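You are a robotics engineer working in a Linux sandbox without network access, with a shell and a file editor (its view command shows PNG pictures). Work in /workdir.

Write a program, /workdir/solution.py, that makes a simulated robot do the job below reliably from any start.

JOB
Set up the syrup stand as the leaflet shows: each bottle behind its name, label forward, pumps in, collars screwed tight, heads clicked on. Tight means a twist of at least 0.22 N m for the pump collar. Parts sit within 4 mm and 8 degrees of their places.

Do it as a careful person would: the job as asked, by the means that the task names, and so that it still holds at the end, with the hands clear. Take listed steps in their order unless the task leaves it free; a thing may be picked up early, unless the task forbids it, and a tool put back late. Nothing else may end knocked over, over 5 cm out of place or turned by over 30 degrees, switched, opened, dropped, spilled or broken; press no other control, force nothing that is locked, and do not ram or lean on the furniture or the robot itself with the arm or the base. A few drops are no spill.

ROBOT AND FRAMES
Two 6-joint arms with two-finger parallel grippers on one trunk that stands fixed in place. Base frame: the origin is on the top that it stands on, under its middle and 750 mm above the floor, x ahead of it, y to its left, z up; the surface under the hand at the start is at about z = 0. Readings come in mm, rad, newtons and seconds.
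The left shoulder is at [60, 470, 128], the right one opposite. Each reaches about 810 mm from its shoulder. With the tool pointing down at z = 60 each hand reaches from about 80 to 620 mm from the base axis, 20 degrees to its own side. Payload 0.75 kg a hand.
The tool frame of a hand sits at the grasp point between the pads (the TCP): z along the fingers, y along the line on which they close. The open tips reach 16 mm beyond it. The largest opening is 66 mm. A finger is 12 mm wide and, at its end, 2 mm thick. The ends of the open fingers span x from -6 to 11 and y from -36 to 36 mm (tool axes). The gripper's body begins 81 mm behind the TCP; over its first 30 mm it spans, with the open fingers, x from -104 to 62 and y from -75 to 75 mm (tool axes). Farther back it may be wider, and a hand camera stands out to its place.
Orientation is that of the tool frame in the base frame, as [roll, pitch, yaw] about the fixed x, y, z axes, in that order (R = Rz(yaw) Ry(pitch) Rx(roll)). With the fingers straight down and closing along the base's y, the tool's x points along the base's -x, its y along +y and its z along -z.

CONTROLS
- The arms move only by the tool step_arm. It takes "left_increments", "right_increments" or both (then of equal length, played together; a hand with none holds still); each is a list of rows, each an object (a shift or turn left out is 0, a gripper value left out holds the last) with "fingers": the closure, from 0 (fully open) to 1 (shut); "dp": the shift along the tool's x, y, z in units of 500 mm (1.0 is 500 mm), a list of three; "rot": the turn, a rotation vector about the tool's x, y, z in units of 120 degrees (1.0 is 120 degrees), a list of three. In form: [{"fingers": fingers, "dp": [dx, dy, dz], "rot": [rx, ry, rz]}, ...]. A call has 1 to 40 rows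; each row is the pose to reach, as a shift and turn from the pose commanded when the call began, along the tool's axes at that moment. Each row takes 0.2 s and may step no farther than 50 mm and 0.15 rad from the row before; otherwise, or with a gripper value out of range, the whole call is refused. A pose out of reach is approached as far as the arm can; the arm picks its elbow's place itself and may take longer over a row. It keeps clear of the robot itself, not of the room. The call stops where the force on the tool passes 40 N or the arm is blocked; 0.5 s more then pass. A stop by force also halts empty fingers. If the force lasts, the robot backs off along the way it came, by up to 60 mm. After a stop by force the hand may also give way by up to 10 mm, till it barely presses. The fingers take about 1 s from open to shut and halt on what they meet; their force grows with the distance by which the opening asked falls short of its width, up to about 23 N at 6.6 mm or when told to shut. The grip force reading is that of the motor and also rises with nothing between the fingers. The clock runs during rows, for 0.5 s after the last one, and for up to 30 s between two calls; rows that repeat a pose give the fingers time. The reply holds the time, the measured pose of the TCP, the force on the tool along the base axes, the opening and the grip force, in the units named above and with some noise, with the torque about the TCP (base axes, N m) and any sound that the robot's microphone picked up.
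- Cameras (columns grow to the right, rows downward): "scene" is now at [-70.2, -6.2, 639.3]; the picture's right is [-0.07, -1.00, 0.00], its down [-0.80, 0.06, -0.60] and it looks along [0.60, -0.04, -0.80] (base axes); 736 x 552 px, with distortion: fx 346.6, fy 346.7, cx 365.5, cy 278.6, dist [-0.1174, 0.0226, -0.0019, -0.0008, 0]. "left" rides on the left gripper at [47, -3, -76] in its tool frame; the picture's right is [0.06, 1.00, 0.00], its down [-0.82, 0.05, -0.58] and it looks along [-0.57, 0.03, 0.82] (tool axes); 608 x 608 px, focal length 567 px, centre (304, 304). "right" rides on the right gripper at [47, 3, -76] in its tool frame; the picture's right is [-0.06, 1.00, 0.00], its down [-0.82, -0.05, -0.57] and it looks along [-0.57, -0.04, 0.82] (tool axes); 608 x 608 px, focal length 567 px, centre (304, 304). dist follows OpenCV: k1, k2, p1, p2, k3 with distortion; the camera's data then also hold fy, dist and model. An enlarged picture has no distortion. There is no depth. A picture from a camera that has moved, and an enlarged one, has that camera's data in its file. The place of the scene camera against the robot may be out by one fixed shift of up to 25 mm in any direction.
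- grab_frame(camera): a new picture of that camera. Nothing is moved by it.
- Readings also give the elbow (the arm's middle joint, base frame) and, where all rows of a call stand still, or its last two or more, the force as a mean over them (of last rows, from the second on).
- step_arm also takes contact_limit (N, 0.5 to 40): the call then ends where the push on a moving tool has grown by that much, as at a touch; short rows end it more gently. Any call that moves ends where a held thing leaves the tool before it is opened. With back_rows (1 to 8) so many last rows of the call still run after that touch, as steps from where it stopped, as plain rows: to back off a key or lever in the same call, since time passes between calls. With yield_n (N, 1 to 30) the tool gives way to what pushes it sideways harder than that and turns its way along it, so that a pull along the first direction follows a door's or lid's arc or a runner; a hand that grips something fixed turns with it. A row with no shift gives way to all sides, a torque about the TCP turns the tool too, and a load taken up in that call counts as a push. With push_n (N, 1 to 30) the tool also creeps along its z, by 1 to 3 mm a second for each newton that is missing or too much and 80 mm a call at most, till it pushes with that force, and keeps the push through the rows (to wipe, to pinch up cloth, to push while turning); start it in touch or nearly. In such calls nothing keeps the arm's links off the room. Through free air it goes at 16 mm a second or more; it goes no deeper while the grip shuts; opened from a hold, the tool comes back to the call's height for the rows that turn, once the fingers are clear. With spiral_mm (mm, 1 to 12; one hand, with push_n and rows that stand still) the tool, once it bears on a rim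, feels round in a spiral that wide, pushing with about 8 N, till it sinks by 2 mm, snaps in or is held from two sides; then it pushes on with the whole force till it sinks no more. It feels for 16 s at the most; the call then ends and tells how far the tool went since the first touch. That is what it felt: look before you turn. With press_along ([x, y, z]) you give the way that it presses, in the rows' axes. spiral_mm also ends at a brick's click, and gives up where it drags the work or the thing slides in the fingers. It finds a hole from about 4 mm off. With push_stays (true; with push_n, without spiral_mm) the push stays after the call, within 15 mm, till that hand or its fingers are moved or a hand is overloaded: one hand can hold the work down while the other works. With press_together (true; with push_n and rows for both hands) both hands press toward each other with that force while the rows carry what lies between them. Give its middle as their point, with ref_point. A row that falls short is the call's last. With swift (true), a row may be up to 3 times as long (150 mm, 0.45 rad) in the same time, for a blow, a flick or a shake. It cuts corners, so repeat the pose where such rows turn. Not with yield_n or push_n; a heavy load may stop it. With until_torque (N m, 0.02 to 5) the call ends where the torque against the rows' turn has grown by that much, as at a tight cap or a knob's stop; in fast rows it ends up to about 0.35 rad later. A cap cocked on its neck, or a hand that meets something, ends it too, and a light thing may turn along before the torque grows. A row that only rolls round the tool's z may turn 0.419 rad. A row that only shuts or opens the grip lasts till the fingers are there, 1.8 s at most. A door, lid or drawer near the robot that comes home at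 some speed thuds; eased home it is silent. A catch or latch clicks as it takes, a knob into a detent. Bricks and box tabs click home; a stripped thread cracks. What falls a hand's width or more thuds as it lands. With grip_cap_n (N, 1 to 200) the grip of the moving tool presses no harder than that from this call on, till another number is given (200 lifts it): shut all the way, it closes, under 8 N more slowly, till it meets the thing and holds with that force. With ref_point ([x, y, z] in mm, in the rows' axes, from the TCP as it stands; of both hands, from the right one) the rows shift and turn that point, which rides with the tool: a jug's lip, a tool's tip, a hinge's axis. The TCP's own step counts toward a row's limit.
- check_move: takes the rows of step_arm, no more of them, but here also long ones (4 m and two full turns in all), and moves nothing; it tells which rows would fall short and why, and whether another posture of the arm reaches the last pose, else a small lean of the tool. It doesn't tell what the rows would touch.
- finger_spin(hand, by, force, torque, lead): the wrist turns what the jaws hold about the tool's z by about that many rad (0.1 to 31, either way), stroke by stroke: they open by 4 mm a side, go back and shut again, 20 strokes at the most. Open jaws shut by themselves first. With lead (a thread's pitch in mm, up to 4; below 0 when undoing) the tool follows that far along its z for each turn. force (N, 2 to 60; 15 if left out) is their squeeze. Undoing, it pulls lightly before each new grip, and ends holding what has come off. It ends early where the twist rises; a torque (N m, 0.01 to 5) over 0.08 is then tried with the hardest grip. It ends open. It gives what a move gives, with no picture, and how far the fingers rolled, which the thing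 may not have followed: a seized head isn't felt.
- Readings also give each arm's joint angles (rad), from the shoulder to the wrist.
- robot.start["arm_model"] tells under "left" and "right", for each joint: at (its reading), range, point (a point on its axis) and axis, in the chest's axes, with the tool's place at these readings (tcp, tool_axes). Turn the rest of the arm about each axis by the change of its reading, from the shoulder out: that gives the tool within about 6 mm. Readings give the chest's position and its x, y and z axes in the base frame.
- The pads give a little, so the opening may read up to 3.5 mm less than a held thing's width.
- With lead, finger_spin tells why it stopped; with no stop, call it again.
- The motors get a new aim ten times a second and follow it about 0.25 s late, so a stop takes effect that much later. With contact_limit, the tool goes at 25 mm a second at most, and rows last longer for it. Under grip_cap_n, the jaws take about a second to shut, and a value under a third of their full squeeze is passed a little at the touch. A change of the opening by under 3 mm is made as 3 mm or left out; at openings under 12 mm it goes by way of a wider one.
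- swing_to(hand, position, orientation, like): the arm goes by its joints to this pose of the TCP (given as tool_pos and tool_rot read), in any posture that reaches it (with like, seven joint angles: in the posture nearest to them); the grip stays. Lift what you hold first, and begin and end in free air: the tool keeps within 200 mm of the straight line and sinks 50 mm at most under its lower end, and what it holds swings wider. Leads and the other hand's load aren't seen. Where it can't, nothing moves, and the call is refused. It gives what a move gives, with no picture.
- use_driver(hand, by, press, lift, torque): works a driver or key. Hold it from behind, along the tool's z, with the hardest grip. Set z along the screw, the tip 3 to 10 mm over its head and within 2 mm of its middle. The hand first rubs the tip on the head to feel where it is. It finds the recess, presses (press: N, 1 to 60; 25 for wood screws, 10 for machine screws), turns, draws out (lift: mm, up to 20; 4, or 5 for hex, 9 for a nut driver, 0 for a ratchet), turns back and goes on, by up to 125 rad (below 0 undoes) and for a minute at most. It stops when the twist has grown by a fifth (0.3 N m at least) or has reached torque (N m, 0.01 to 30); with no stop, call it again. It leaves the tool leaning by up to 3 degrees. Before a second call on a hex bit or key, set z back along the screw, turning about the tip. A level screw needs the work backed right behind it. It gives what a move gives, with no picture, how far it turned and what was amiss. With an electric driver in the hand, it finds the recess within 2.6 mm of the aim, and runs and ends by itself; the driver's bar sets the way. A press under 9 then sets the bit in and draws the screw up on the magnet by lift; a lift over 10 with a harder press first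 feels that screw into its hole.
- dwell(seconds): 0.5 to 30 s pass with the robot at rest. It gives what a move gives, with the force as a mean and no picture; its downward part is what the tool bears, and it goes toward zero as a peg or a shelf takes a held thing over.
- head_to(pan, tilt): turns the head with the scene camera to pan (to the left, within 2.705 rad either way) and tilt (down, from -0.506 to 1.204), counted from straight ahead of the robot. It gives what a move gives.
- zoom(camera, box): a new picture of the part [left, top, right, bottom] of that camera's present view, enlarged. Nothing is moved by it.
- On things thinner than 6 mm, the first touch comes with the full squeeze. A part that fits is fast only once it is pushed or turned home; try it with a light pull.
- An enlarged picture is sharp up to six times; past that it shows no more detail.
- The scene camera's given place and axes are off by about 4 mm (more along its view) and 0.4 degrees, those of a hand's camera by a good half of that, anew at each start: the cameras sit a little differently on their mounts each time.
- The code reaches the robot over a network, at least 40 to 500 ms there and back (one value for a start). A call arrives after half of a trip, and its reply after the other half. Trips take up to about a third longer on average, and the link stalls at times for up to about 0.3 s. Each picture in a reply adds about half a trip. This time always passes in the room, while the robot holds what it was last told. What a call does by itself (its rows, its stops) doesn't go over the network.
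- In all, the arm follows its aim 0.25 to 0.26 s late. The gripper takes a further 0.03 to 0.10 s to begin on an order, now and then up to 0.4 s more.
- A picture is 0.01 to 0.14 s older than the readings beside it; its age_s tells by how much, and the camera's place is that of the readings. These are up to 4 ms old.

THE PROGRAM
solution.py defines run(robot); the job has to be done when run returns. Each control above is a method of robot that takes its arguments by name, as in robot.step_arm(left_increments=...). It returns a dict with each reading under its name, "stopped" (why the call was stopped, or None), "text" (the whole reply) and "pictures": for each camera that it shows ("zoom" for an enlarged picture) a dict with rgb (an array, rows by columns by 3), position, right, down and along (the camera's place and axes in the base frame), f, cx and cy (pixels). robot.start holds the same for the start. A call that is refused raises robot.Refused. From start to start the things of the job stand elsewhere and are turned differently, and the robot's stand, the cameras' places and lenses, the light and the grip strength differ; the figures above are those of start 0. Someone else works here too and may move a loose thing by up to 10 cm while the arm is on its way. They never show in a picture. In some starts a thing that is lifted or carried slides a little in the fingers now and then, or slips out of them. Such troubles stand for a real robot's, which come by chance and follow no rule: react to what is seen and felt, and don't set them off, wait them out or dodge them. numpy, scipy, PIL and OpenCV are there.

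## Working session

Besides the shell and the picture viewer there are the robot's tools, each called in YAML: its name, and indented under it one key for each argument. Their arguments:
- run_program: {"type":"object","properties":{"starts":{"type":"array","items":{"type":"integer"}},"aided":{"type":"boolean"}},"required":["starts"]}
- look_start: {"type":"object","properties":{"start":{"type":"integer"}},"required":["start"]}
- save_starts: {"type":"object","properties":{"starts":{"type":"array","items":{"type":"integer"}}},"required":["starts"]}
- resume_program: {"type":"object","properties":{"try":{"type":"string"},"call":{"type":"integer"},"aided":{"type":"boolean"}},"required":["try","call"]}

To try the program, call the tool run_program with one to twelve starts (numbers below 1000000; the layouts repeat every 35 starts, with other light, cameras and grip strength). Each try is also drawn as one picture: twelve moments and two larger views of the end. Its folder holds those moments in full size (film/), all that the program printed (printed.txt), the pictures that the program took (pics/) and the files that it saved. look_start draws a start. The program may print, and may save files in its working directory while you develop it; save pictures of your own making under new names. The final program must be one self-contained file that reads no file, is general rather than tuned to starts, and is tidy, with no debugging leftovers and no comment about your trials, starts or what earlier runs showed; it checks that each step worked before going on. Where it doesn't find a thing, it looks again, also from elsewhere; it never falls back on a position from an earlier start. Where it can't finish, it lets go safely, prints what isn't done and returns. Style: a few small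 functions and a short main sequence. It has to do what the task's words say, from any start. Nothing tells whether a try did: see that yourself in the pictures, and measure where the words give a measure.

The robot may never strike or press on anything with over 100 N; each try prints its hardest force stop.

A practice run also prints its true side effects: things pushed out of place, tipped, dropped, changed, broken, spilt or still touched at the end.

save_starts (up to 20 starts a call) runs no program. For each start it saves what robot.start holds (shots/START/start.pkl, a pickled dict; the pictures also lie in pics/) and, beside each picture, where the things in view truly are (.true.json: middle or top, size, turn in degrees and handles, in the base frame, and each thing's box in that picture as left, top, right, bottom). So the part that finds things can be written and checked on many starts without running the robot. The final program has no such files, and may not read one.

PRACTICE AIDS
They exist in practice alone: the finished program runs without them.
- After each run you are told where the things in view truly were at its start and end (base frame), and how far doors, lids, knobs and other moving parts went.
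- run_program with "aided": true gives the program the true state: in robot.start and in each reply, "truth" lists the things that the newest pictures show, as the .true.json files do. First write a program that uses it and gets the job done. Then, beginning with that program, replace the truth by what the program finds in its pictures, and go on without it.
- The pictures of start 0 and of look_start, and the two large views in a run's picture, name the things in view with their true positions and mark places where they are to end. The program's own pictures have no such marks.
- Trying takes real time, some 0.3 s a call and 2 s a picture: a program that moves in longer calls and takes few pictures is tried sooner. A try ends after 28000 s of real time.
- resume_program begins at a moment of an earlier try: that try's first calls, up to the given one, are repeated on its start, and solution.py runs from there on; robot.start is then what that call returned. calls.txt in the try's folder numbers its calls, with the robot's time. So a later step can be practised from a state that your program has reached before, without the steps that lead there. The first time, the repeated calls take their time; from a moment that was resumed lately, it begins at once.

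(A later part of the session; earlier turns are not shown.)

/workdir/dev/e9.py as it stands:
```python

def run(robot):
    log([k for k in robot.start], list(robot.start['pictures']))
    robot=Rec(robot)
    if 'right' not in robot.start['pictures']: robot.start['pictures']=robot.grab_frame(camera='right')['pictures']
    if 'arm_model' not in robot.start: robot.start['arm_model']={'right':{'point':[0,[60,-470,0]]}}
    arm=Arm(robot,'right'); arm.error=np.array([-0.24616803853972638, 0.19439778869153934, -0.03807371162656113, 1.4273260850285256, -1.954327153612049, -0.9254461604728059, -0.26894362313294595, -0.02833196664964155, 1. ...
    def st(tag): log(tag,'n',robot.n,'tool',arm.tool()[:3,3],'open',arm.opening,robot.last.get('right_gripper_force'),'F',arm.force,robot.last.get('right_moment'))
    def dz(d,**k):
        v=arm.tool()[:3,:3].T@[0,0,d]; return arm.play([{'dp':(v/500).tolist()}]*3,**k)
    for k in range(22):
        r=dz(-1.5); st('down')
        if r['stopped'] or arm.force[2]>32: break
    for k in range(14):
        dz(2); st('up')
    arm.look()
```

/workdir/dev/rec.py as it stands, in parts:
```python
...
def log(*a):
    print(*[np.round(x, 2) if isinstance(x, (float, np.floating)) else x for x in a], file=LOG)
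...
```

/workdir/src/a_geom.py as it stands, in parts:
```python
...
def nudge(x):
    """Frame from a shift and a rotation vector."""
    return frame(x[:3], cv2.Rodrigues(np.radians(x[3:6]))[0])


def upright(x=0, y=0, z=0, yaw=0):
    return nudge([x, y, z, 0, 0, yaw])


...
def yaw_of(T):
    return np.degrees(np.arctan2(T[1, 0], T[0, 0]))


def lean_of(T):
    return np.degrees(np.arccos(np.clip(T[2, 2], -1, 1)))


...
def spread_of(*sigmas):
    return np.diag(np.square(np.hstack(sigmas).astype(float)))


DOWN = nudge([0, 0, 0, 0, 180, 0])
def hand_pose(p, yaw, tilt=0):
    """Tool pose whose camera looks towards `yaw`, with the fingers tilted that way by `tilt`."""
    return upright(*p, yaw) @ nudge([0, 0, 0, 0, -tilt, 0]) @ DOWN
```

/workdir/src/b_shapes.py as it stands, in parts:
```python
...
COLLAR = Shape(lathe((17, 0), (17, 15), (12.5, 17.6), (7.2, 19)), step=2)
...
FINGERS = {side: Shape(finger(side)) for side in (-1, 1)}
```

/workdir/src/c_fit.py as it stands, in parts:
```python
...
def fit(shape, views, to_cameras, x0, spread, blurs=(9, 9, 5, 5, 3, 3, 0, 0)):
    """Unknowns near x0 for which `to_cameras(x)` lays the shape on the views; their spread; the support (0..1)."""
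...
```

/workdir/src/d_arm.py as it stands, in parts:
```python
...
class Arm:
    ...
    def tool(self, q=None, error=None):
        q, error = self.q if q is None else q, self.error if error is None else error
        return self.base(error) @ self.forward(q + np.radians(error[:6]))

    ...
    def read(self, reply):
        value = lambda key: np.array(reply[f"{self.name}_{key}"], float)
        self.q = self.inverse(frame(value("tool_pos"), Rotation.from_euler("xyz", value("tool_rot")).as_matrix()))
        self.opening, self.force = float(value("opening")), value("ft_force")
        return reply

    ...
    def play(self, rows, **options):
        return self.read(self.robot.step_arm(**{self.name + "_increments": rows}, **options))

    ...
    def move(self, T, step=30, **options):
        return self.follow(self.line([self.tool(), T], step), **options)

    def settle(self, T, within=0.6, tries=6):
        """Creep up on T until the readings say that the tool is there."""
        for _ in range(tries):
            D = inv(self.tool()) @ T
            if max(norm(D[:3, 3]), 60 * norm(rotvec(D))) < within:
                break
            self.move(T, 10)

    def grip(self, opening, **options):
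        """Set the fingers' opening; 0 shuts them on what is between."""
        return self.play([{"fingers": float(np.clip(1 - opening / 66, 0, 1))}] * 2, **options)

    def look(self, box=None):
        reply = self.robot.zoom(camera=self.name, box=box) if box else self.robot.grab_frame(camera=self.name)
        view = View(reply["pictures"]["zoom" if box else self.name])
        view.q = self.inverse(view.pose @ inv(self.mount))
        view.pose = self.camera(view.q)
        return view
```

```bash
cd /workdir; python3 - <<'E'
s=open('dev/e9.py').read()
i=s.index("    for k in range(22)")
s=s[:i].replace("    log([k for k in robot.start], list(robot.start['pictures']))\n","")+'''    G=hand_pose([263.5,-164.4,150.5],150); arm.move(G); arm.settle(G,1,3); arm.grip(0); st('shut')
    for k in range(16):
        r=arm.play([{'rot':[0,0,1.5/120]}]*3); log('turn',1.5*(k+1),yaw_of(arm.tool()@DOWN),r['right_moment'],arm.force,arm.opening,[k for k in r if 'hear' in k or 'sound' in k])
    for tq in (.3,.45,.7):
        arm.grip(50); arm.move(G); arm.settle(G,1,3)
        arm.read(robot.finger_spin(hand='right',by=2,torque=tq,lead=3)); st('spun')
'''
open('dev/e10.py','w').write(s)
E
cat src/a_geom.py src/b_shapes.py src/c_fit.py src/d_arm.py dev/rec.py dev/e10.py > solution.py
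```

```text
(no output)
```

resume_program:
  try: "015_start37"
  call: 76
  aided: true

```text
start 37: the program ran to its end; ended at 390 s after 35 calls; force stops 0; side effects: none; picture: runs/017_start37/film.png
truly, at the start (base frame, mm): vanilla syrup middle [344.0, 223.0, 66.0], turned -69.0 degrees; dip pump middle [383.0, -255.0, 82.0], turned -90.0 degrees; cherry syrup middle [340.0, 125.0, 66.0], turned -92.0 degrees; dip pump middle [383.0, -310.0, 82.0], turned -90.0 degrees; mint syrup middle [115.0, 9.0, 66.0], turned -105.0 degrees; dip pump middle [383.0, -365.0, 82.0], turned -90.0 degrees; pump collar middle [73.0, -246.0, 10.0], turned -111.0 degrees; pump head middle [172.0, -324.0, 10.0], turned 20.0 degrees; pump collar middle [150.0, -252.0, 10.0], turned -60.0 degrees; pump head middle [248.0, -328.0, 10.0], turned -69.0 degrees; pump collar middle [326.0, -259.0, 10.0], turned -167.0 degrees; pump head middle [314.0, -331.0, 10.0], turned 11.0 degrees; crank middle [391.0, 401.0, 19.0], turned -93.0 degrees; domed thumb nut middle [333.0, 470.0, 10.0], turned -90.0 degrees; mill case middle [313.0, 610.0, 53.0], turned -90.0 degrees; mill leaflet middle [567.0, 610.0, 133.0], turned -90.0 degrees
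truly, at the end (base frame, mm): vanilla syrup middle [344.0, 223.0, 66.0], turned -69.0 degrees; dip pump middle [262.0, -166.0, 100.0], turned -170.0 degrees; cherry syrup middle [340.0, 125.0, 66.0], turned -92.0 degrees; dip pump middle [383.0, -310.0, 82.0], turned -90.0 degrees; mint syrup middle [263.0, -165.0, 76.0], turned -93.0 degrees; dip pump middle [383.0, -365.0, 82.0], turned -90.0 degrees; pump collar middle [73.0, -246.0, 10.0], turned -111.0 degrees; pump head middle [172.0, -324.0, 10.0], turned 20.0 degrees; pump collar middle [263.0, -165.0, 140.0], turned 149.0 degrees; pump head middle [248.0, -328.0, 10.0], turned -69.0 degrees; pump collar middle [326.0, -259.0, 10.0], turned -167.0 degrees; pump head middle [314.0, -331.0, 10.0], turned 11.0 degrees; syrup stand middle [263.0, -80.0, 17.0], turned -90.0 degrees; crank middle [391.0, 401.0, 19.0], turned -93.0 degrees; domed thumb nut middle [333.0, 470.0, 10.0], turned -90.0 degrees; mill case middle [313.0, 610.0, 53.0], turned -90.0 degrees
```

```bash
cd /workdir; ls runs | tail -1; cut -c1-200 runs/017*/log.txt
```

```text
017_start37
shut n 3 tool [ 264.53 -165.23  151.45] open 32.9 31.6 F [3.2 4.4 0.2] [-0.15, -0.02, 0.02]
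turn 1.5 149.44 [-0.3, 0.1, 0.08] [3.5 6.1 0.9] 32.9 []
turn 3.0 147.95 [-0.28, 0.13, 0.1] [2.8 4.1 1.3] 32.9 []
turn 4.5 146.63 [-0.25, 0.05, 0.11] [2.1 4.  0.6] 32.9 []
turn 6.0 145.72 [-0.38, 0.18, 0.16] [4.4 4.4 2. ] 32.8 []
turn 7.5 144.23 [-0.3, 0.11, 0.22] [3.  3.4 0.3] 32.7 []
turn 9.0 143.02 [-0.39, 0.17, 0.28] [5.  6.7 3. ] 32.7 []
turn 10.5 141.82 [0.2, -0.06, 0.3] [2.3 2.2 0.4] 32.6 []
turn 12.0 140.62 [0.15, -0.11, 0.35] [ 1.6  3.5 -0.1] 32.6 []
turn 13.5 139.53 [0.18, -0.1, 0.42] [ 0.4 -0.3  0.6] 32.6 []
turn 15.0 138.32 [0.21, -0.05, 0.47] [0.3 0.5 1.3] 32.5 []
turn 16.5 136.78 [0.22, -0.07, 0.47] [ 0.9 -0.9 -0.5] 32.5 []
turn 18.0 135.75 [0.18, -0.13, 0.5] [ 0.7 -1.2 -0.2] 32.6 []
turn 19.5 134.72 [0.23, -0.12, 0.52] [-0.5 -0.1 -0.1] 32.6 []
turn 21.0 133.11 [-0.23, 0.03, 0.58] [ 3.1  3.2 -0.4] 32.6 []
turn 22.5 132.31 [-0.25, 0.19, 0.62] [5.  6.7 0.1] 32.6 []
turn 24.0 130.82 [-0.24, 0.14, 0.68] [ 5.9  7.2 -0.4] 32.6 []
      [24 finger_spin t=336] fingers rolled: 0.471 | strokes: 2 | stopped: the twist at the wrist rose to the torque asked for
spun n 24 tool [ 263.08 -164.13  151.05] open 51.8 0.1 F [-0.6  0.2  0.3] [-0.09, 0.14, -0.1]
      [30 finger_spin t=371] fingers rolled: 2.007 | strokes: 4
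spun n 30 tool [ 261.   -166.73  158.12] open 52.2 0.1 F [-0.3  0.5  0.9] [-0.18, 0.12, 0.04]
      [35 finger_spin t=390] fingers rolled: 2.007 | strokes: 2
spun n 35 tool [ 265.53 -162.64  153.04] open 51.6 0.1 F [-2.2 -2.3 -2. ] [0.06, -0.09, 0.04]
```

```bash
cd /workdir; python3 - <<'E'
s=open('dev/e9.py').read()
i=s.index("    for k in range(22)")
s=s[:i].replace("    log([k for k in robot.start], list(robot.start['pictures']))\n","")+'''    def roll(by,step=.4,**k):
        n=int(abs(by)/step)+1
        return arm.play([{'rot':[0,0,np.degrees(by)*(i+1)/n/120]} for i in range(n)],**k)
    C=upright(262,-164,138)
    def see(C):
        v=arm.look(); v.blockers=[(FINGERS[s],arm.tool(v.q)@upright(y=s*arm.opening/2)) for s in (-1,1)]
        x,cov,sup=fit(COLLAR,[v],lambda x:[inv(v.pose)@C@nudge(x)],np.zeros(6),spread_of([1.5,1.5,3,2,2,.01])); C=C@nudge(x); log('collar',C[:3,3],lean_of(C),sup); return upright(*C[:3,3])
    for k in range(6):
        arm.grip(50); roll(-2.75-arm.q[5]); C=see(C)
        G=hand_pose(C[:3,3]+[0,0,19],yaw_of(arm.tool()@DOWN)); arm.move(G); arm.settle(G,1.2,2)
        arm.grip(0,grip_cap_n=10); st('shut'); a=arm.q[5]
        r=roll(5.5,push_n=3,until_torque=.1); st('rolled %.2f'%(arm.q[5]-a))
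        if r['stopped']: break
    arm.grip(50); roll(-arm.q[5]); C=see(C)
    G=hand_pose(C[:3,3]+[0,0,19],yaw_of(arm.tool()@DOWN)); arm.move(G); arm.settle(G,1.2,2)
    arm.grip(0,grip_cap_n=200); st('shut'); a=arm.q[5]
    r=roll(1.5,.04,until_torque=.3); st('rolled %.2f'%(arm.q[5]-a))
    r=robot.dwell(seconds=.5); st('dwell')
    arm.grip(50); see(C)
'''
open('dev/e10.py','w').write(s)
E
cat src/a_geom.py src/b_shapes.py src/c_fit.py src/d_arm.py dev/rec.py dev/e10.py > solution.py
```

```text
(no output)
```

resume_program:
  try: "015_start37"
  call: 62
  aided: true

```text
start 37: the program ran to its end; ended at 176 s after 34 calls; force stops 0; side effects: none; picture: runs/018_start37/film.png
truly, at the start (base frame, mm): vanilla syrup middle [344.0, 223.0, 66.0], turned -69.0 degrees; dip pump middle [383.0, -255.0, 82.0], turned -90.0 degrees; cherry syrup middle [340.0, 125.0, 66.0], turned -92.0 degrees; dip pump middle [383.0, -310.0, 82.0], turned -90.0 degrees; mint syrup middle [115.0, 9.0, 66.0], turned -105.0 degrees; dip pump middle [383.0, -365.0, 82.0], turned -90.0 degrees; pump collar middle [73.0, -246.0, 10.0], turned -111.0 degrees; pump head middle [172.0, -324.0, 10.0], turned 20.0 degrees; pump collar middle [150.0, -252.0, 10.0], turned -60.0 degrees; pump head middle [248.0, -328.0, 10.0], turned -69.0 degrees; pump collar middle [326.0, -259.0, 10.0], turned -167.0 degrees; pump head middle [314.0, -331.0, 10.0], turned 11.0 degrees; crank middle [391.0, 401.0, 19.0], turned -93.0 degrees; domed thumb nut middle [333.0, 470.0, 10.0], turned -90.0 degrees; mill case middle [313.0, 610.0, 53.0], turned -90.0 degrees; mill leaflet middle [567.0, 610.0, 133.0], turned -90.0 degrees
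truly, at the end (base frame, mm): vanilla syrup middle [344.0, 223.0, 66.0], turned -69.0 degrees; dip pump middle [262.0, -165.0, 100.0], turned -83.0 degrees; cherry syrup middle [340.0, 125.0, 66.0], turned -92.0 degrees; dip pump middle [383.0, -310.0, 82.0], turned -90.0 degrees; mint syrup middle [263.0, -165.0, 76.0], turned -92.0 degrees; dip pump middle [383.0, -365.0, 82.0], turned -90.0 degrees; pump collar middle [73.0, -246.0, 10.0], turned -111.0 degrees; pump head middle [172.0, -324.0, 10.0], turned 20.0 degrees; pump collar middle [263.0, -165.0, 140.0], turned -66.0 degrees; pump head middle [248.0, -328.0, 10.0], turned -69.0 degrees; pump collar middle [326.0, -259.0, 10.0], turned -167.0 degrees; pump head middle [314.0, -331.0, 10.0], turned 11.0 degrees; syrup stand middle [263.0, -80.0, 17.0], turned -90.0 degrees; crank middle [391.0, 401.0, 19.0], turned -93.0 degrees; domed thumb nut middle [333.0, 470.0, 10.0], turned -90.0 degrees; mill case middle [313.0, 610.0, 53.0], turned -90.0 degrees
```

```bash
cd /workdir; ls runs | tail -1; cut -c1-250 runs/018*/log.txt
```

```text
018_start37
collar [ 262.71 -164.08  138.04] 0.92 0.87
shut n 8 tool [ 263.28 -164.03  156.11] open 34.0 8.8 F [4.6 7.8 0.7] [-0.12, -0.04, 0.0]
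rolled 5.49 n 9 tool [ 263.63 -164.74  152.85] open 33.8 8.2 F [1.1 2.  3.2] [-0.29, 0.02, 0.05]
collar [ 263.52 -165.21  135.28] 0.77 0.86
shut n 15 tool [ 263.58 -165.23  155.49] open 33.4 9.0 F [0.5 1.1 0.1] [0.1, 0.07, 0.07]
rolled 5.49 n 16 tool [ 264.01 -164.33  152.1 ] open 33.2 8.4 F [0.3 2.5 7.8] [-0.18, 0.22, 0.01]
collar [ 263.69 -165.12  132.72] 0.87 0.84
shut n 23 tool [ 264.41 -164.63  151.86] open 34.0 9.0 F [4.  7.8 1.2] [-0.24, 0.16, -0.04]
      [24 step_arm t=165] stopped in row 6 (right hand): the torque grew by the amount asked; the commanded pose is now the measured one
rolled 2.03 n 24 tool [ 264.1  -165.73  149.98] open 33.5 10.3 F [ 0.4 -0.3  1.1] [-0.02, 0.05, -0.14]
collar [ 262.17 -165.96  131.54] 0.87 0.9
shut n 30 tool [ 261.91 -165.41  151.02] open 33.5 32.7 F [ 3.3  4.6 -1.2] [-0.41, 0.02, 0.02]
      [31 step_arm t=174] stopped in row 5 (right hand): the torque grew by the amount asked; the commanded pose is now the measured one
rolled 0.10 n 31 tool [ 262.41 -165.52  151.12] open 33.4 32.0 F [-0.3  0.1 -0.8] [-0.09, 0.09, -0.03]
dwell n 32 tool [ 262.41 -165.52  151.12] open 33.4 32.2 F [-0.3  0.1 -0.8] [-0.02, 0.13, -0.06]
collar [ 262.98 -165.51  132.16] 0.77 0.83
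```

```bash
cd /workdir/runs/015_start37; python3 - <<'E'
import cv2,numpy as np
a=cv2.imread('o02_bottleheld.jpg')[:380,100:520]; b=cv2.imread('o01_bottle.jpg')[:280,150:460]
a=cv2.resize(a,None,fx=1.7,fy=1.7,interpolation=cv2.INTER_CUBIC); b=cv2.resize(b,(int(310*646/280),646),interpolation=cv2.INTER_CUBIC)
cv2.imwrite('../../tmp/a.png',np.hstack([a,b]))
E
```

```text
(no output)
```

View /workdir/tmp/a.png

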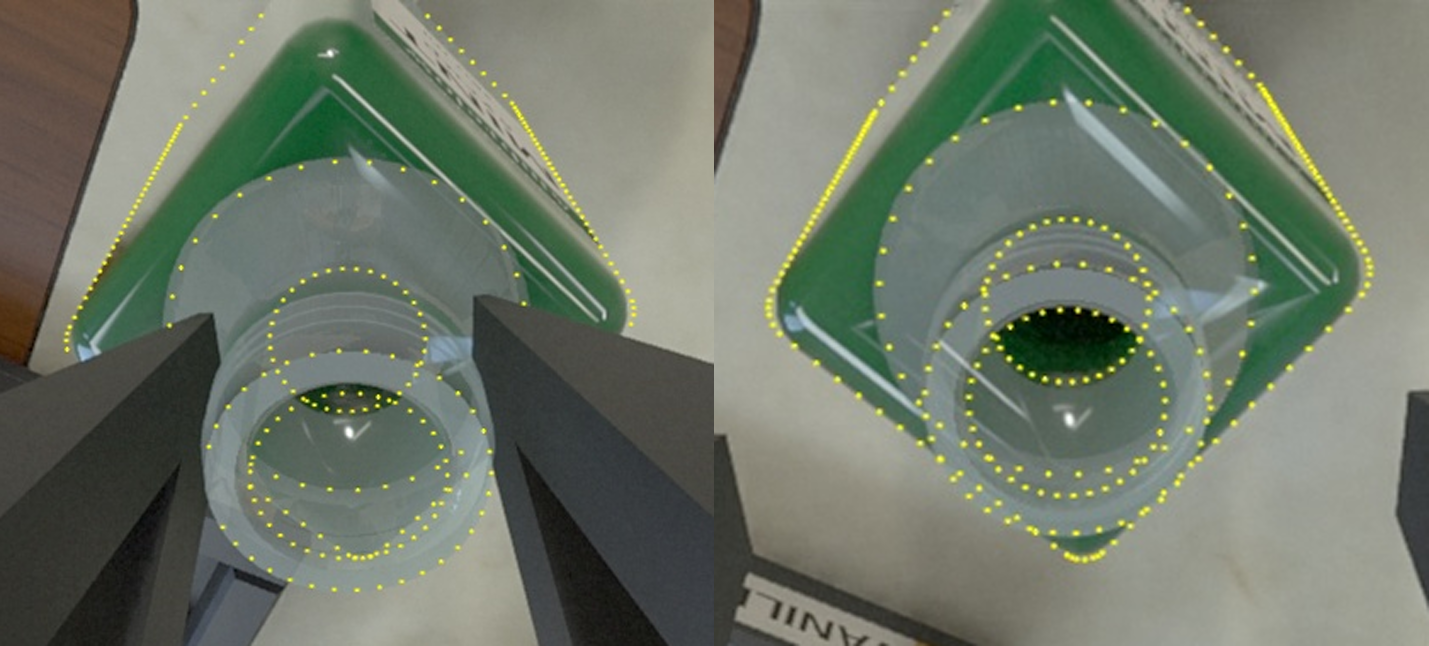

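```bash
cd /workdir; ls; ls src dev tmp | head -100; wc -l src/* dev/*.py; cat src/a_geom.py src/b_shapes.py
```

```text
dev
old
pics
runs
shots
solution.py
src
start0
tmp
dev:
e1.py
e10.py
e2.py
e3.py
e4.py
e5.py
e6.py
e7.py
e8.py
e9.py
edge0.py
kin0.py
meas.py
rec.py
tools.py
vis0.py
x0.py

src:
a_geom.py
b_shapes.py
c_fit.py
d_arm.py

tmp:
a.png
b.png
c1.py
c2.py
c3.py
c4.py
cat.py
chk.py
f1.py
g.py
g2.py
m0.png
m18.png
m27.png
m9.png
mont.py
state.txt
v1.py
v2.py
   62 src/a_geom.py
   92 src/b_shapes.py
  119 src/c_fit.py
  125 src/d_arm.py
   10 dev/e1.py
   28 dev/e10.py
   35 dev/e2.py
   34 dev/e3.py
   38 dev/e4.py
   15 dev/e5.py
   14 dev/e6.py
   11 dev/e7.py
   70 dev/e8.py
   16 dev/e9.py
   82 dev/edge0.py
   28 dev/kin0.py
   21 dev/meas.py
   29 dev/rec.py
   17 dev/tools.py
  118 dev/vis0.py
   37 dev/x0.py
 1001 total
import cv2
import numpy as np
from numpy.linalg import inv, norm
from scipy.spatial import ConvexHull
from scipy.spatial.transform import Rotation


class Trouble(Exception):
    """A step did not work out."""


# ---------------------------------------------------------------- frames (mm, degrees)

def frame(p=(0, 0, 0), R=np.eye(3)):
    T = np.zeros(np.broadcast_shapes(np.shape(p)[:-1], R.shape[:-2]) + (4, 4))
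    T[..., :3, :3], T[..., :3, 3], T[..., 3, 3] = R, p, 1
    return T


def nudge(x):
    """Frame from a shift and a rotation vector."""
    return frame(x[:3], cv2.Rodrigues(np.radians(x[3:6]))[0])


def upright(x=0, y=0, z=0, yaw=0):
    return nudge([x, y, z, 0, 0, yaw])


def raised(T, dz):
    return upright(z=dz) @ T


def apply(T, P):
    return (np.asarray(P) @ T[..., :3, :3].swapaxes(-1, -2)) + (T[:3, 3] if T.ndim == 2 else T[:, None, :3, 3])


def rotvec(T):
    return Rotation.from_matrix(T[..., :3, :3]).as_rotvec()


def yaw_of(T):
    return np.degrees(np.arctan2(T[1, 0], T[0, 0]))


def lean_of(T):
    return np.degrees(np.arccos(np.clip(T[2, 2], -1, 1)))


def wrap(angle):
    return (angle + 180) % 360 - 180


def spread_of(*sigmas):
    return np.diag(np.square(np.hstack(sigmas).astype(float)))


DOWN = nudge([0, 0, 0, 0, 180, 0])


def hand_pose(p, yaw, tilt=0):
    """Tool pose whose camera looks towards `yaw`, with the fingers tilted that way by `tilt`."""
    return upright(*p, yaw) @ nudge([0, 0, 0, 0, -tilt, 0]) @ DOWN


# ---------------------------------------------------------------- shapes

def box(x0, x1, y0, y1, z0, z1):
    return [(x, y, z) for x in (x0, x1) for y in (y0, y1) for z in (z0, z1)]


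def lathe(*profile, n=36):
    a = np.arange(n) * 2 * np.pi / n
    return np.vstack([np.c_[r * np.cos(a), r * np.sin(a), np.full(n, z)] for r, z in profile])


class Shape:
    """A union of convex pieces, with sample points along their edges; `glass` pieces hide nothing."""

    def __init__(self, *pieces, glass=(), step=3.0):
        self.planes, rows = [], []
        for pts in (*pieces, *glass):
            pts = np.array(pts, float)
            hull = ConvexHull(pts)
            if len(self.planes) < len(pieces):
                self.planes.append(np.unique(hull.equations.round(4), axis=0))
            for i, others in enumerate(hull.neighbors):
                for j in others[others > i]:
                    n1, n2 = hull.equations[[i, j], :3]
                    if n1 @ n2 < 0.99999:
                        a, b = pts[np.intersect1d(hull.simplices[i], hull.simplices[j])]
                        size = norm(b - a)
                        n = max(1, round(size / step))
                        rows += [np.r_[a + (b - a) * (k + 0.5) / n, (b - a) / size, n1, n2, size / n / step]
                                 for k in range(n)]
        self.points, self.along, self.n1, self.n2, weight = np.split(np.array(rows), [3, 6, 9, 12], axis=1)
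        self.weight = weight[:, 0]
        self.crease = (self.n1 * self.n2).sum(1) < 0.94

    def hides(self, P, eye):
        """Which of the points are hidden from `eye` by this shape."""
        hidden = np.zeros(len(P), bool)
        for planes in self.planes:
            start, rate = P @ planes[:, :3].T + planes[:, 3] + 0.15, (eye - P) @ planes[:, :3].T
            t = -start / np.where(np.abs(rate) < 1e-9, 1e-9, rate)
            enter, leave = np.where(rate <= -1e-9, t, 0).max(1), np.where(rate > -1e-9, t, 1).min(1)
            hidden |= np.maximum(enter, 0) < np.minimum(leave, 1)
        return hidden

    def outline(self, eye):
        """Indices of the edge points that show from `eye`."""
        front1, front2 = (((eye - self.points) * n).sum(1) > 0 for n in (self.n1, self.n2))
        i = np.flatnonzero((front1 != front2) | (front1 & self.crease))
        return i[~self.hides(self.points[i], eye)]

    def distance(self, P):
        """Lower bound of the distance from each point to the shape."""
        return np.min([(P @ planes[:, :3].T + planes[:, 3]).max(-1) for planes in self.planes], axis=0)


def bar(x0, x1, y0, y1):
    return box(x0, x1, y0, y1, 10, 31) + box(x0 + 2, x1 - 2, y0 + 2, y1 - 2, 31, 34)


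def ring(r, z):
    return lathe((r, z), (0, z - 0.05))


def pipe(a, b):
    turn = Rotation.align_vectors([np.subtract(b, a)], [[0, 0, 1]])[0].as_matrix()
    return apply(frame(a, turn), lathe((3, 0), (3, norm(np.subtract(b, a))), n=20))


def rounded(corners, r):
    ball = lathe(*[(r * np.cos(a), r * np.sin(a)) for a in np.linspace(-1.5, 1.5, 11)], n=20)
    return np.vstack([ball + corner for corner in corners])


def finger(side):
    return [(x * wide, side * y, z) for z, wide, ys in ((18, 7.5, (0, 2)), (-4, 14, (0, 9)), (-56, 29, (6, 31)))
            for x in (-1, 1) for y in ys]


STAND = Shape(bar(26, 42, -128, 128), bar(-42, -26, -128, 128),
              *[bar(-26, 26, a, b) for a, b in ((-128, -111), (-59, -26), (26, 59), (111, 128))], step=4)
RACK = Shape(box(-20, 20, -85, 85, 110, 124), box(-20, 20, -85, -75, 0, 110), box(-20, 20, 75, 85, 0, 110), step=5)
LEAFLET = Shape(box(-96, 96, -210, 210, 0, 0) + box(0, 0, -210, 210, 265, 265), step=12)
BOTTLE = Shape(rounded(box(-21, 21, -21, 21, 4, 99), 4),
               glass=[ring(13, 132), ring(9, 132), ring(20.5, 103.2), ring(9, 103.2)])
PUMP = Shape(lathe((13, 0), (13, 2)), lathe((6.5, 2), (6.5, 22), (5.5, 24)), lathe((4, 24), (4, 33), (3, 34)),
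             lathe((8, 0), (8, -30), (4, -40)), lathe((3, -40), (3, -115), (1.5, -118)), step=2)
COLLAR = Shape(lathe((17, 0), (17, 15), (12.5, 17.6), (7.2, 19)), step=2)
HEAD = Shape(lathe((11.5, 0), (11.5, 12)), lathe((11.5, 12), (13, 17), (13, 19), (12, 20)),
             pipe((10, 0, 15.5), (38, 0, 15.5)), pipe((37, 0, 16), (44, 0, 9.5)), step=2)
FINGERS = {side: Shape(finger(side)) for side in (-1, 1)}
```

```bash
cd /workdir; cat src/c_fit.py src/d_arm.py dev/rec.py dev/meas.py
```

```text
# ---------------------------------------------------------------- fitting shapes to pictures

def sample(image, uv):
    return cv2.remap(image, np.float32(uv), None, cv2.INTER_LINEAR)


class View:
    """An undistorted picture with its camera and its edge maps."""

    def __init__(self, picture):
        self.rgb, self.f = picture["rgb"], picture["f"]
        self.centre = np.array([picture["cx"], picture["cy"]]) - 0.5
        axes = np.array([picture["right"], picture["down"], picture["along"]]).T
        self.pose = frame(picture["position"], Rotation.from_matrix(axes).as_matrix())
        level = np.log(cv2.GaussianBlur(np.float32(self.rgb), (0, 0), 0.8) + 15)
        self.gx, self.gy = cv2.Sobel(level, -1, 1, 0) / 8, cv2.Sobel(level, -1, 0, 1) / 8
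        self.blockers, self.maps = [], {}

    def pixels(self, Q):
        """Pixels of points given in the camera's frame."""
        return Q[..., :2] / np.maximum(Q[..., 2:], 1) * self.f + self.centre

    def shows(self, Q):
        """Which points, given in the camera's frame, are in the picture and not hidden."""
        uv = self.pixels(Q)
        ok = (uv > 3).all(-1) & (uv < np.array(self.rgb.shape[1::-1]) - 4).all(-1) & (Q[..., 2] > 20)
        for shape, T in self.blockers:
            M = inv(T) @ self.pose
            ok &= ~shape.hides(apply(M, Q), M[:3, 3])
        return ok

    def edges(self, blur):
        """Edge strength (0..1) for eight directions, widened by `blur` pixels."""
        if blur not in self.maps:
            if blur:
                disc = cv2.getStructuringElement(cv2.MORPH_ELLIPSE, (blur | 1, blur | 1))
                maps = [cv2.GaussianBlur(cv2.dilate(m, disc), (0, 0), 0.6 * blur) for m in self.edges(0)]
            else:
                g = [np.sqrt(np.square(self.gx * np.cos(a) + self.gy * np.sin(a)).mean(2))
                     for a in np.arange(8) * np.pi / 8]
                maps = [1 - 1 / (1 + np.square(np.maximum(g[k] - g[k - 4], 0) / 0.02)) for k in range(8)]
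            self.maps[blur] = np.float32(maps)
            self.maps[blur][:, [0, -1]] = self.maps[blur][:, :, [0, -1]] = 0
        return self.maps[blur]

    def edge_at(self, blur, u, v, normal):
        maps = self.edges(blur)
        way = np.round(np.arctan2(normal[..., 1], normal[..., 0]) * 8 / np.pi).astype(int) % 8
        return maps[way, (v + 0.5).astype(int).clip(0, maps.shape[1] - 1),
                    (u + 0.5).astype(int).clip(0, maps.shape[2] - 1)]


def linearise(shape, views, to_cameras, x, root):
    """Per view: outline pixels, their normals, their change with the whitened unknowns, and weights."""
    moved, out = [to_cameras(x + 1e-3 * column) for column in root.T], []
    for k, (view, M) in enumerate(zip(views, to_cameras(x))):
        i = shape.outline(inv(M)[:3, 3])
        i = i[view.shows(apply(M, shape.points[i]))]
        if len(i) > 5:
            P = shape.points[i]
            uv = view.pixels(apply(M, P))
            t = view.pixels(apply(M, P + shape.along[i])) - uv
            normal = np.c_[t[:, 1], -t[:, 0]] / (norm(t, axis=1, keepdims=True) + 1e-9)
            J = np.stack([(view.pixels(apply(m[k], P)) - uv) * 1e3 for m in moved], -1)
            out.append((view, uv, normal, J, shape.weight[i]))
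    if not out:
        raise Trouble("a part is out of sight")
    return out


def search(lines, z0, blurs, size=1500):
    """Coarse-to-fine random search for the step that lays the outline on edges."""
    rng, n = np.random.default_rng(0), len(z0)
    tries = np.vstack([np.zeros(n), 1.2 * rng.normal(size=(3 * size, n)) - z0])
    motion = sum(np.einsum("nia,nib->ab", J, J) / len(J) for _, _, _, J, _ in lines) / len(lines)
    total = sum(line[4].sum() for line in lines)
    for blur in blurs:
        score = -0.004 * np.square(tries + z0).sum(1)
        for view, uv, normal, J, weight in lines:
            u, v = (uv[:, k, None] + J[:, k] @ tries.T for k in (0, 1))
            score += weight @ view.edge_at(blur, u, v, normal[:, None]) / total
        best = tries[np.argsort(-score)[:size // 15]]
        jitter = np.linalg.cholesky(inv(4 * np.eye(n) + motion * min(n, 6) / max(blur, 1) ** 2))
        tries = np.vstack([best, np.repeat(best, 14, 0) + rng.normal(size=(14 * len(best), n)) @ jitter.T])
    return best[0]


def snap(lines, z0, reach):
    """Robust least-squares step onto the nearest edges; also its information and the outline's support."""
    s, rows = np.linspace(-reach, reach, 33), []
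    for view, uv, normal, J, weight in lines:
        at = uv[:, None] + s[:, None] * normal[:, None]
        g = np.square(sample(view.gx, at) * normal[:, None, :1] + sample(view.gy, at) * normal[:, None, 1:]).mean(2)
        peaks = (g > np.roll(g, 1, 1)) & (g >= np.roll(g, -1, 1)) & (np.abs(s) < reach)
        strength = peaks * g / (g + 0.015 ** 2)
        j = (strength * np.exp(-2 * (s / reach) ** 2)).argmax(1)
        rows.append(np.c_[s[j], weight, weight * strength[np.arange(len(j)), j], np.einsum("ni,nia->na", normal, J)])
    rows = np.vstack(rows)
    gap, weight, found, A, z = rows[:, 0], rows[:, 1], rows[:, 2], rows[:, 3:], np.zeros(len(z0))
    for _ in range(6):
        miss = gap - A @ z
        w = found / (1 + (4 * miss / reach) ** 2) / 1.5 ** 2
        info = A.T @ (A * w[:, None]) + np.eye(len(z))
        z = np.linalg.solve(info, A.T @ (w * gap) - z0)
    return z, info, found[np.abs(miss) < 0.6 * reach].sum() / weight.sum()


def fit(shape, views, to_cameras, x0, spread, blurs=(9, 9, 5, 5, 3, 3, 0, 0)):
    """Unknowns near x0 for which `to_cameras(x)` lays the shape on the views; their spread; the support (0..1)."""
    root, z = np.linalg.cholesky(spread), np.zeros(len(x0))
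    for part in (blurs[:len(blurs) // 2], blurs[len(blurs) // 2:]):
        if part:
            z += search(linearise(shape, views, to_cameras, x0 + root @ z, root), z, part)
    for reach in (4, 3, 2.5, 2):
        step, info, support = snap(linearise(shape, views, to_cameras, x0 + root @ z, root), z, reach)
        z += step
    return x0 + root @ z, root @ inv(info) @ root.T, support


# ---------------------------------------------------------------- arms

UPPER_ARM, ELBOW_OFFSET, FOREARM, WRIST = 305.94, 0.1974, 300.0, 199.7
JOINT_RANGE = np.array([[-3.0, -1.75, 0.45, -2.9, 0.25, -2.95], [3.0, 1.18, 3.05, 2.9, 2.15, 2.95]])
SAG, DEAD_BAND = np.array([0, 15, 6, 0, 1, 0]) / 1000, np.array([2.5, 8, 5, 2, 2, 2]) / 1000


class Arm:
    """One arm, moved in true poses: its readings are corrected by `error`, which is found by eye."""

    def __init__(self, robot, name):
        self.robot, self.name = robot, name
        self.shoulder = np.add(robot.start["arm_model"][name]["point"][1], robot.start["chest position"])
        # joint offsets, camera mount, arm base
        self.error = np.zeros(18)
        self.spread = spread_of([1.5, 1, 1, 4, 2, 1.5], [2] * 3, [0.3] * 3, [10] * 3, [0.3] * 3)
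        self.way = np.zeros(6)
        self.read(robot.start)
        self.mount = inv(self.forward(self.q)) @ View(robot.start["pictures"][name]).pose

    def forward(self, q):
        """Tool poses as read, for joint angles."""
        waist, upper, fore = q[..., 0], q[..., 1] + ELBOW_OFFSET, q[..., 1] + q[..., 2]
        out, up = (UPPER_ARM * f(upper) + FOREARM * f(fore) for f in (np.sin, np.cos))
        R = (Rotation.from_euler("ZY", np.stack([waist, fore], -1)) * Rotation.from_euler("ZYZ", q[..., 3:])).as_matrix()
        return frame(self.shoulder + np.stack([out * np.cos(waist), out * np.sin(waist), up], -1) + WRIST * R[..., 2], R)

    def inverse(self, T):
        """Joint angles for tool poses as read."""
        x, y, z = (T[..., :3, 3] - WRIST * T[..., :3, 2] - self.shoulder).T
        bend = np.arccos(np.clip((x * x + y * y + z * z - UPPER_ARM ** 2 - FOREARM ** 2) / (2 * UPPER_ARM * FOREARM), -1, 1))
        upper = np.arctan2(np.hypot(x, y), z) - np.arctan2(FOREARM * np.sin(bend), UPPER_ARM + FOREARM * np.cos(bend))
        waist = np.arctan2(y, x)
        wrist = Rotation.from_euler("ZY", np.stack([waist, upper + bend], -1)).inv() * Rotation.from_matrix(T[..., :3, :3])
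        return np.concatenate([np.stack([waist, upper - ELBOW_OFFSET, bend + ELBOW_OFFSET], -1), wrist.as_euler("ZYZ")], -1)

    def base(self, error=None):
        return frame(self.shoulder) @ nudge((self.error if error is None else error)[12:]) @ frame(-self.shoulder)

    def tool(self, q=None, error=None):
        q, error = self.q if q is None else q, self.error if error is None else error
        return self.base(error) @ self.forward(q + np.radians(error[:6]))

    def camera(self, q=None, error=None):
        return self.tool(q, error) @ self.mount @ nudge((self.error if error is None else error)[6:12])

    def joints(self, T):
        """Joint readings at which the tool truly is at T."""
        return self.inverse(inv(self.base()) @ T) - np.radians(self.error[:6])

    def room(self, T):
        """How far (rad) the joints are from their ends."""
        q = self.joints(T)
        return np.minimum(q - JOINT_RANGE[0], JOINT_RANGE[1] - q).min(-1)

    def line(self, poses, step=30):
        """Poses, one a row, on straight lines through the given ones, easing in and out."""
        marks = []
        for T in poses:
            yaw, *lean = Rotation.from_matrix((T @ DOWN)[:3, :3]).as_euler("ZYX", degrees=True)
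            ahead = np.degrees(np.arctan2(*(T[:3, 3] - self.shoulder)[1::-1]))
            marks.append(np.r_[T[:3, 3], ahead + wrap(yaw - ahead), lean])
        rows = []
        for a, b in zip(marks, marks[1:]):
            size = max(norm((b - a)[:3]) / step, np.abs(b - a)[3:].sum() / 5.5)
            n = int(size + min(size, 2)) + 1
            speed = np.minimum(np.minimum(np.arange(n), np.arange(n)[::-1]) + 1, 3)
            rows += list(a + np.outer(speed.cumsum() / speed.sum(), b - a))
        rows = np.array(rows)
        return frame(rows[:, :3], Rotation.from_euler("ZYX", rows[:, 3:], degrees=True).as_matrix()) @ DOWN

    def read(self, reply):
        value = lambda key: np.array(reply[f"{self.name}_{key}"], float)
        self.q = self.inverse(frame(value("tool_pos"), Rotation.from_euler("xyz", value("tool_rot")).as_matrix()))
        self.opening, self.force = float(value("opening")), value("ft_force")
        return reply

    def rows(self, path):
        """Rows that lead through true poses; a joint that turns round is led across its dead band."""
        way, mark = self.way, self.q
        aims = [mark - SAG + way * DEAD_BAND]
        for q in self.joints(path):
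            moved = np.abs(q - mark) > 0.002
            way, mark = np.where(moved, np.sign(q - mark), way), np.where(moved, q, mark)
            aims.append(q - SAG + way * DEAD_BAND)
        aims = self.forward(np.array(aims))
        return [{"dp": (D[:3, 3] / 500).tolist(), "rot": (rotvec(D) / np.radians(120)).tolist()}
                for D in inv(aims[0]) @ aims[1:]], way

    def play(self, rows, **options):
        return self.read(self.robot.step_arm(**{self.name + "_increments": rows}, **options))

    def follow(self, path, **options):
        if self.room(path).min() < -0.04:
            raise Trouble(f"the {self.name} arm cannot reach")
        for part in np.array_split(path, len(path) // 39 + 1):
            rows, self.way = self.rows(part)
            reply = self.play(rows + rows[-1:], **options)
            if reply["stopped"]:
                break
        return reply

    def move(self, T, step=30, **options):
        return self.follow(self.line([self.tool(), T], step), **options)

    def settle(self, T, within=0.6, tries=6):
        """Creep up on T until the readings say that the tool is there."""
        for _ in range(tries):
            D = inv(self.tool()) @ T
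            if max(norm(D[:3, 3]), 60 * norm(rotvec(D))) < within:
                break
            self.move(T, 10)

    def grip(self, opening, **options):
        """Set the fingers' opening; 0 shuts them on what is between."""
        return self.play([{"fingers": float(np.clip(1 - opening / 66, 0, 1))}] * 2, **options)

    def look(self, box=None):
        reply = self.robot.zoom(camera=self.name, box=box) if box else self.robot.grab_frame(camera=self.name)
        view = View(reply["pictures"]["zoom" if box else self.name])
        view.q = self.inverse(view.pose @ inv(self.mount))
        view.pose = self.camera(view.q)
        return view


import pickle, time
np.set_printoptions(suppress=True, linewidth=200, precision=2)
LOG = open('log.txt', 'w', buffering=1)
def log(*a):
    print(*[np.round(x, 2) if isinstance(x, (float, np.floating)) else x for x in a], file=LOG)
class Rec:
    """dev: records all calls"""
    def __init__(s, robot):
        s.robot, s.start, s.Refused = robot, robot.start, robot.Refused
        s.last = None; s.n = 0; s.clock = 0; s.truth = robot.start.get('truth')
    def __getattr__(s, name):
        def call(**kw):
            s.n += 1
            r = getattr(s.robot, name)(**kw)
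            s.last = r; s.clock = r.get('clock', s.clock)
            if r.get('truth'): s.truth = r['truth']
            extra = [l for l in r['text'].split('\n') if l and not l.startswith(('left_', 'right_', 'chest', 'head pan', 'clock', 'left joints', 'right joints', 'stops so far', 'taken', 'truth')) and 'of its own' not in l]
            if extra and name != 'check_move': log('      [%d %s t=%.0f]' % (s.n, name, s.clock), ' | '.join(extra)[:500])
            return r
        return call
def overlay(v, items, s=1.5, im=None):
    if im is None: im = cv2.resize((255*(v.rgb/255.)**.6).astype(np.uint8), None, fx=s, fy=s, interpolation=cv2.INTER_CUBIC)
    for n, (shape, M) in enumerate(items):
        Q = apply(M, shape.points[shape.outline(inv(M)[:3, 3])])
        for a, b in v.pixels(Q[v.shows(Q)]):
            cv2.circle(im, (int(round(((a+.5)*s-.5)*16)), int(round(((b+.5)*s-.5)*16))), 10, [(255,255,0),(0,255,255),(255,0,255)][n % 3], -1, cv2.LINE_AA, 4)
    return im
import pickle,sys; sys.path.insert(0,'dev')
from tools import *
exec(open('src/a_geom.py').read()); exec(open('src/b_shapes.py').read()); exec(open('src/c_fit.py').read())
def mk(o):
    v=View(dict(rgb=o[1],f=o[2],cx=o[3][0]+.5,cy=o[3][1]+.5,right=o[4][:3,0],down=o[4][:3,1],along=o[4][:3,2],position=o[4][:3,3])); return v
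def plane(v,o,ex,ey,xr,yr,s=8,g=.6,tick=5):
    xs=np.arange(xr[0],xr[1],1/s); ys=np.arange(yr[1],yr[0],-1/s)
    P=np.array(o)+xs[None,:,None]*np.array(ex)+ys[:,None,None]*np.array(ey)
    im=bright(sample(v.rgb,v.pixels(apply(inv(v.pose),P))),g).copy()
    ov=im.copy()
    for x in np.arange(np.ceil(xr[0]/tick)*tick,xr[1],tick):
        u=int(round((x-xr[0])*s)); cv2.line(ov,(u,0),(u,im.shape[0]),(0,255,255),1); cv2.putText(im,'%d'%x,(u+1,12),0,.38,(255,0,0),1)
    for y in np.arange(np.ceil(yr[0]/tick)*tick,yr[1],tick):
        u=int(round((yr[1]-y)*s)); cv2.line(ov,(0,u),(im.shape[1],u),(0,255,255),1); cv2.putText(im,'%d'%y,(0,u-1),0,.38,(255,0,0),1)
    return (im*.75+ov*.25).astype(np.uint8)
def side(v,p,xr,yr,**k):
    d=np.r_[p[:2],0]-v.pose[:3,3]; d[2]=0; d/=norm(d)
    return plane(v,np.r_[p[:2],0],np.cross(d,[0,0,1]),[0,0,1],xr,yr,**k)
exec(open('dev/rec.py').read().replace("open('log.txt', 'w', buffering=1)","sys.stdout"))
def loc(shape,views,T,sig):
    x,cov,sup=fit(shape,views,lambda x:[inv(v.pose)@T@nudge(x) for v in views],np.zeros(6),spread_of(sig)); return T@nudge(x),x,sup
```

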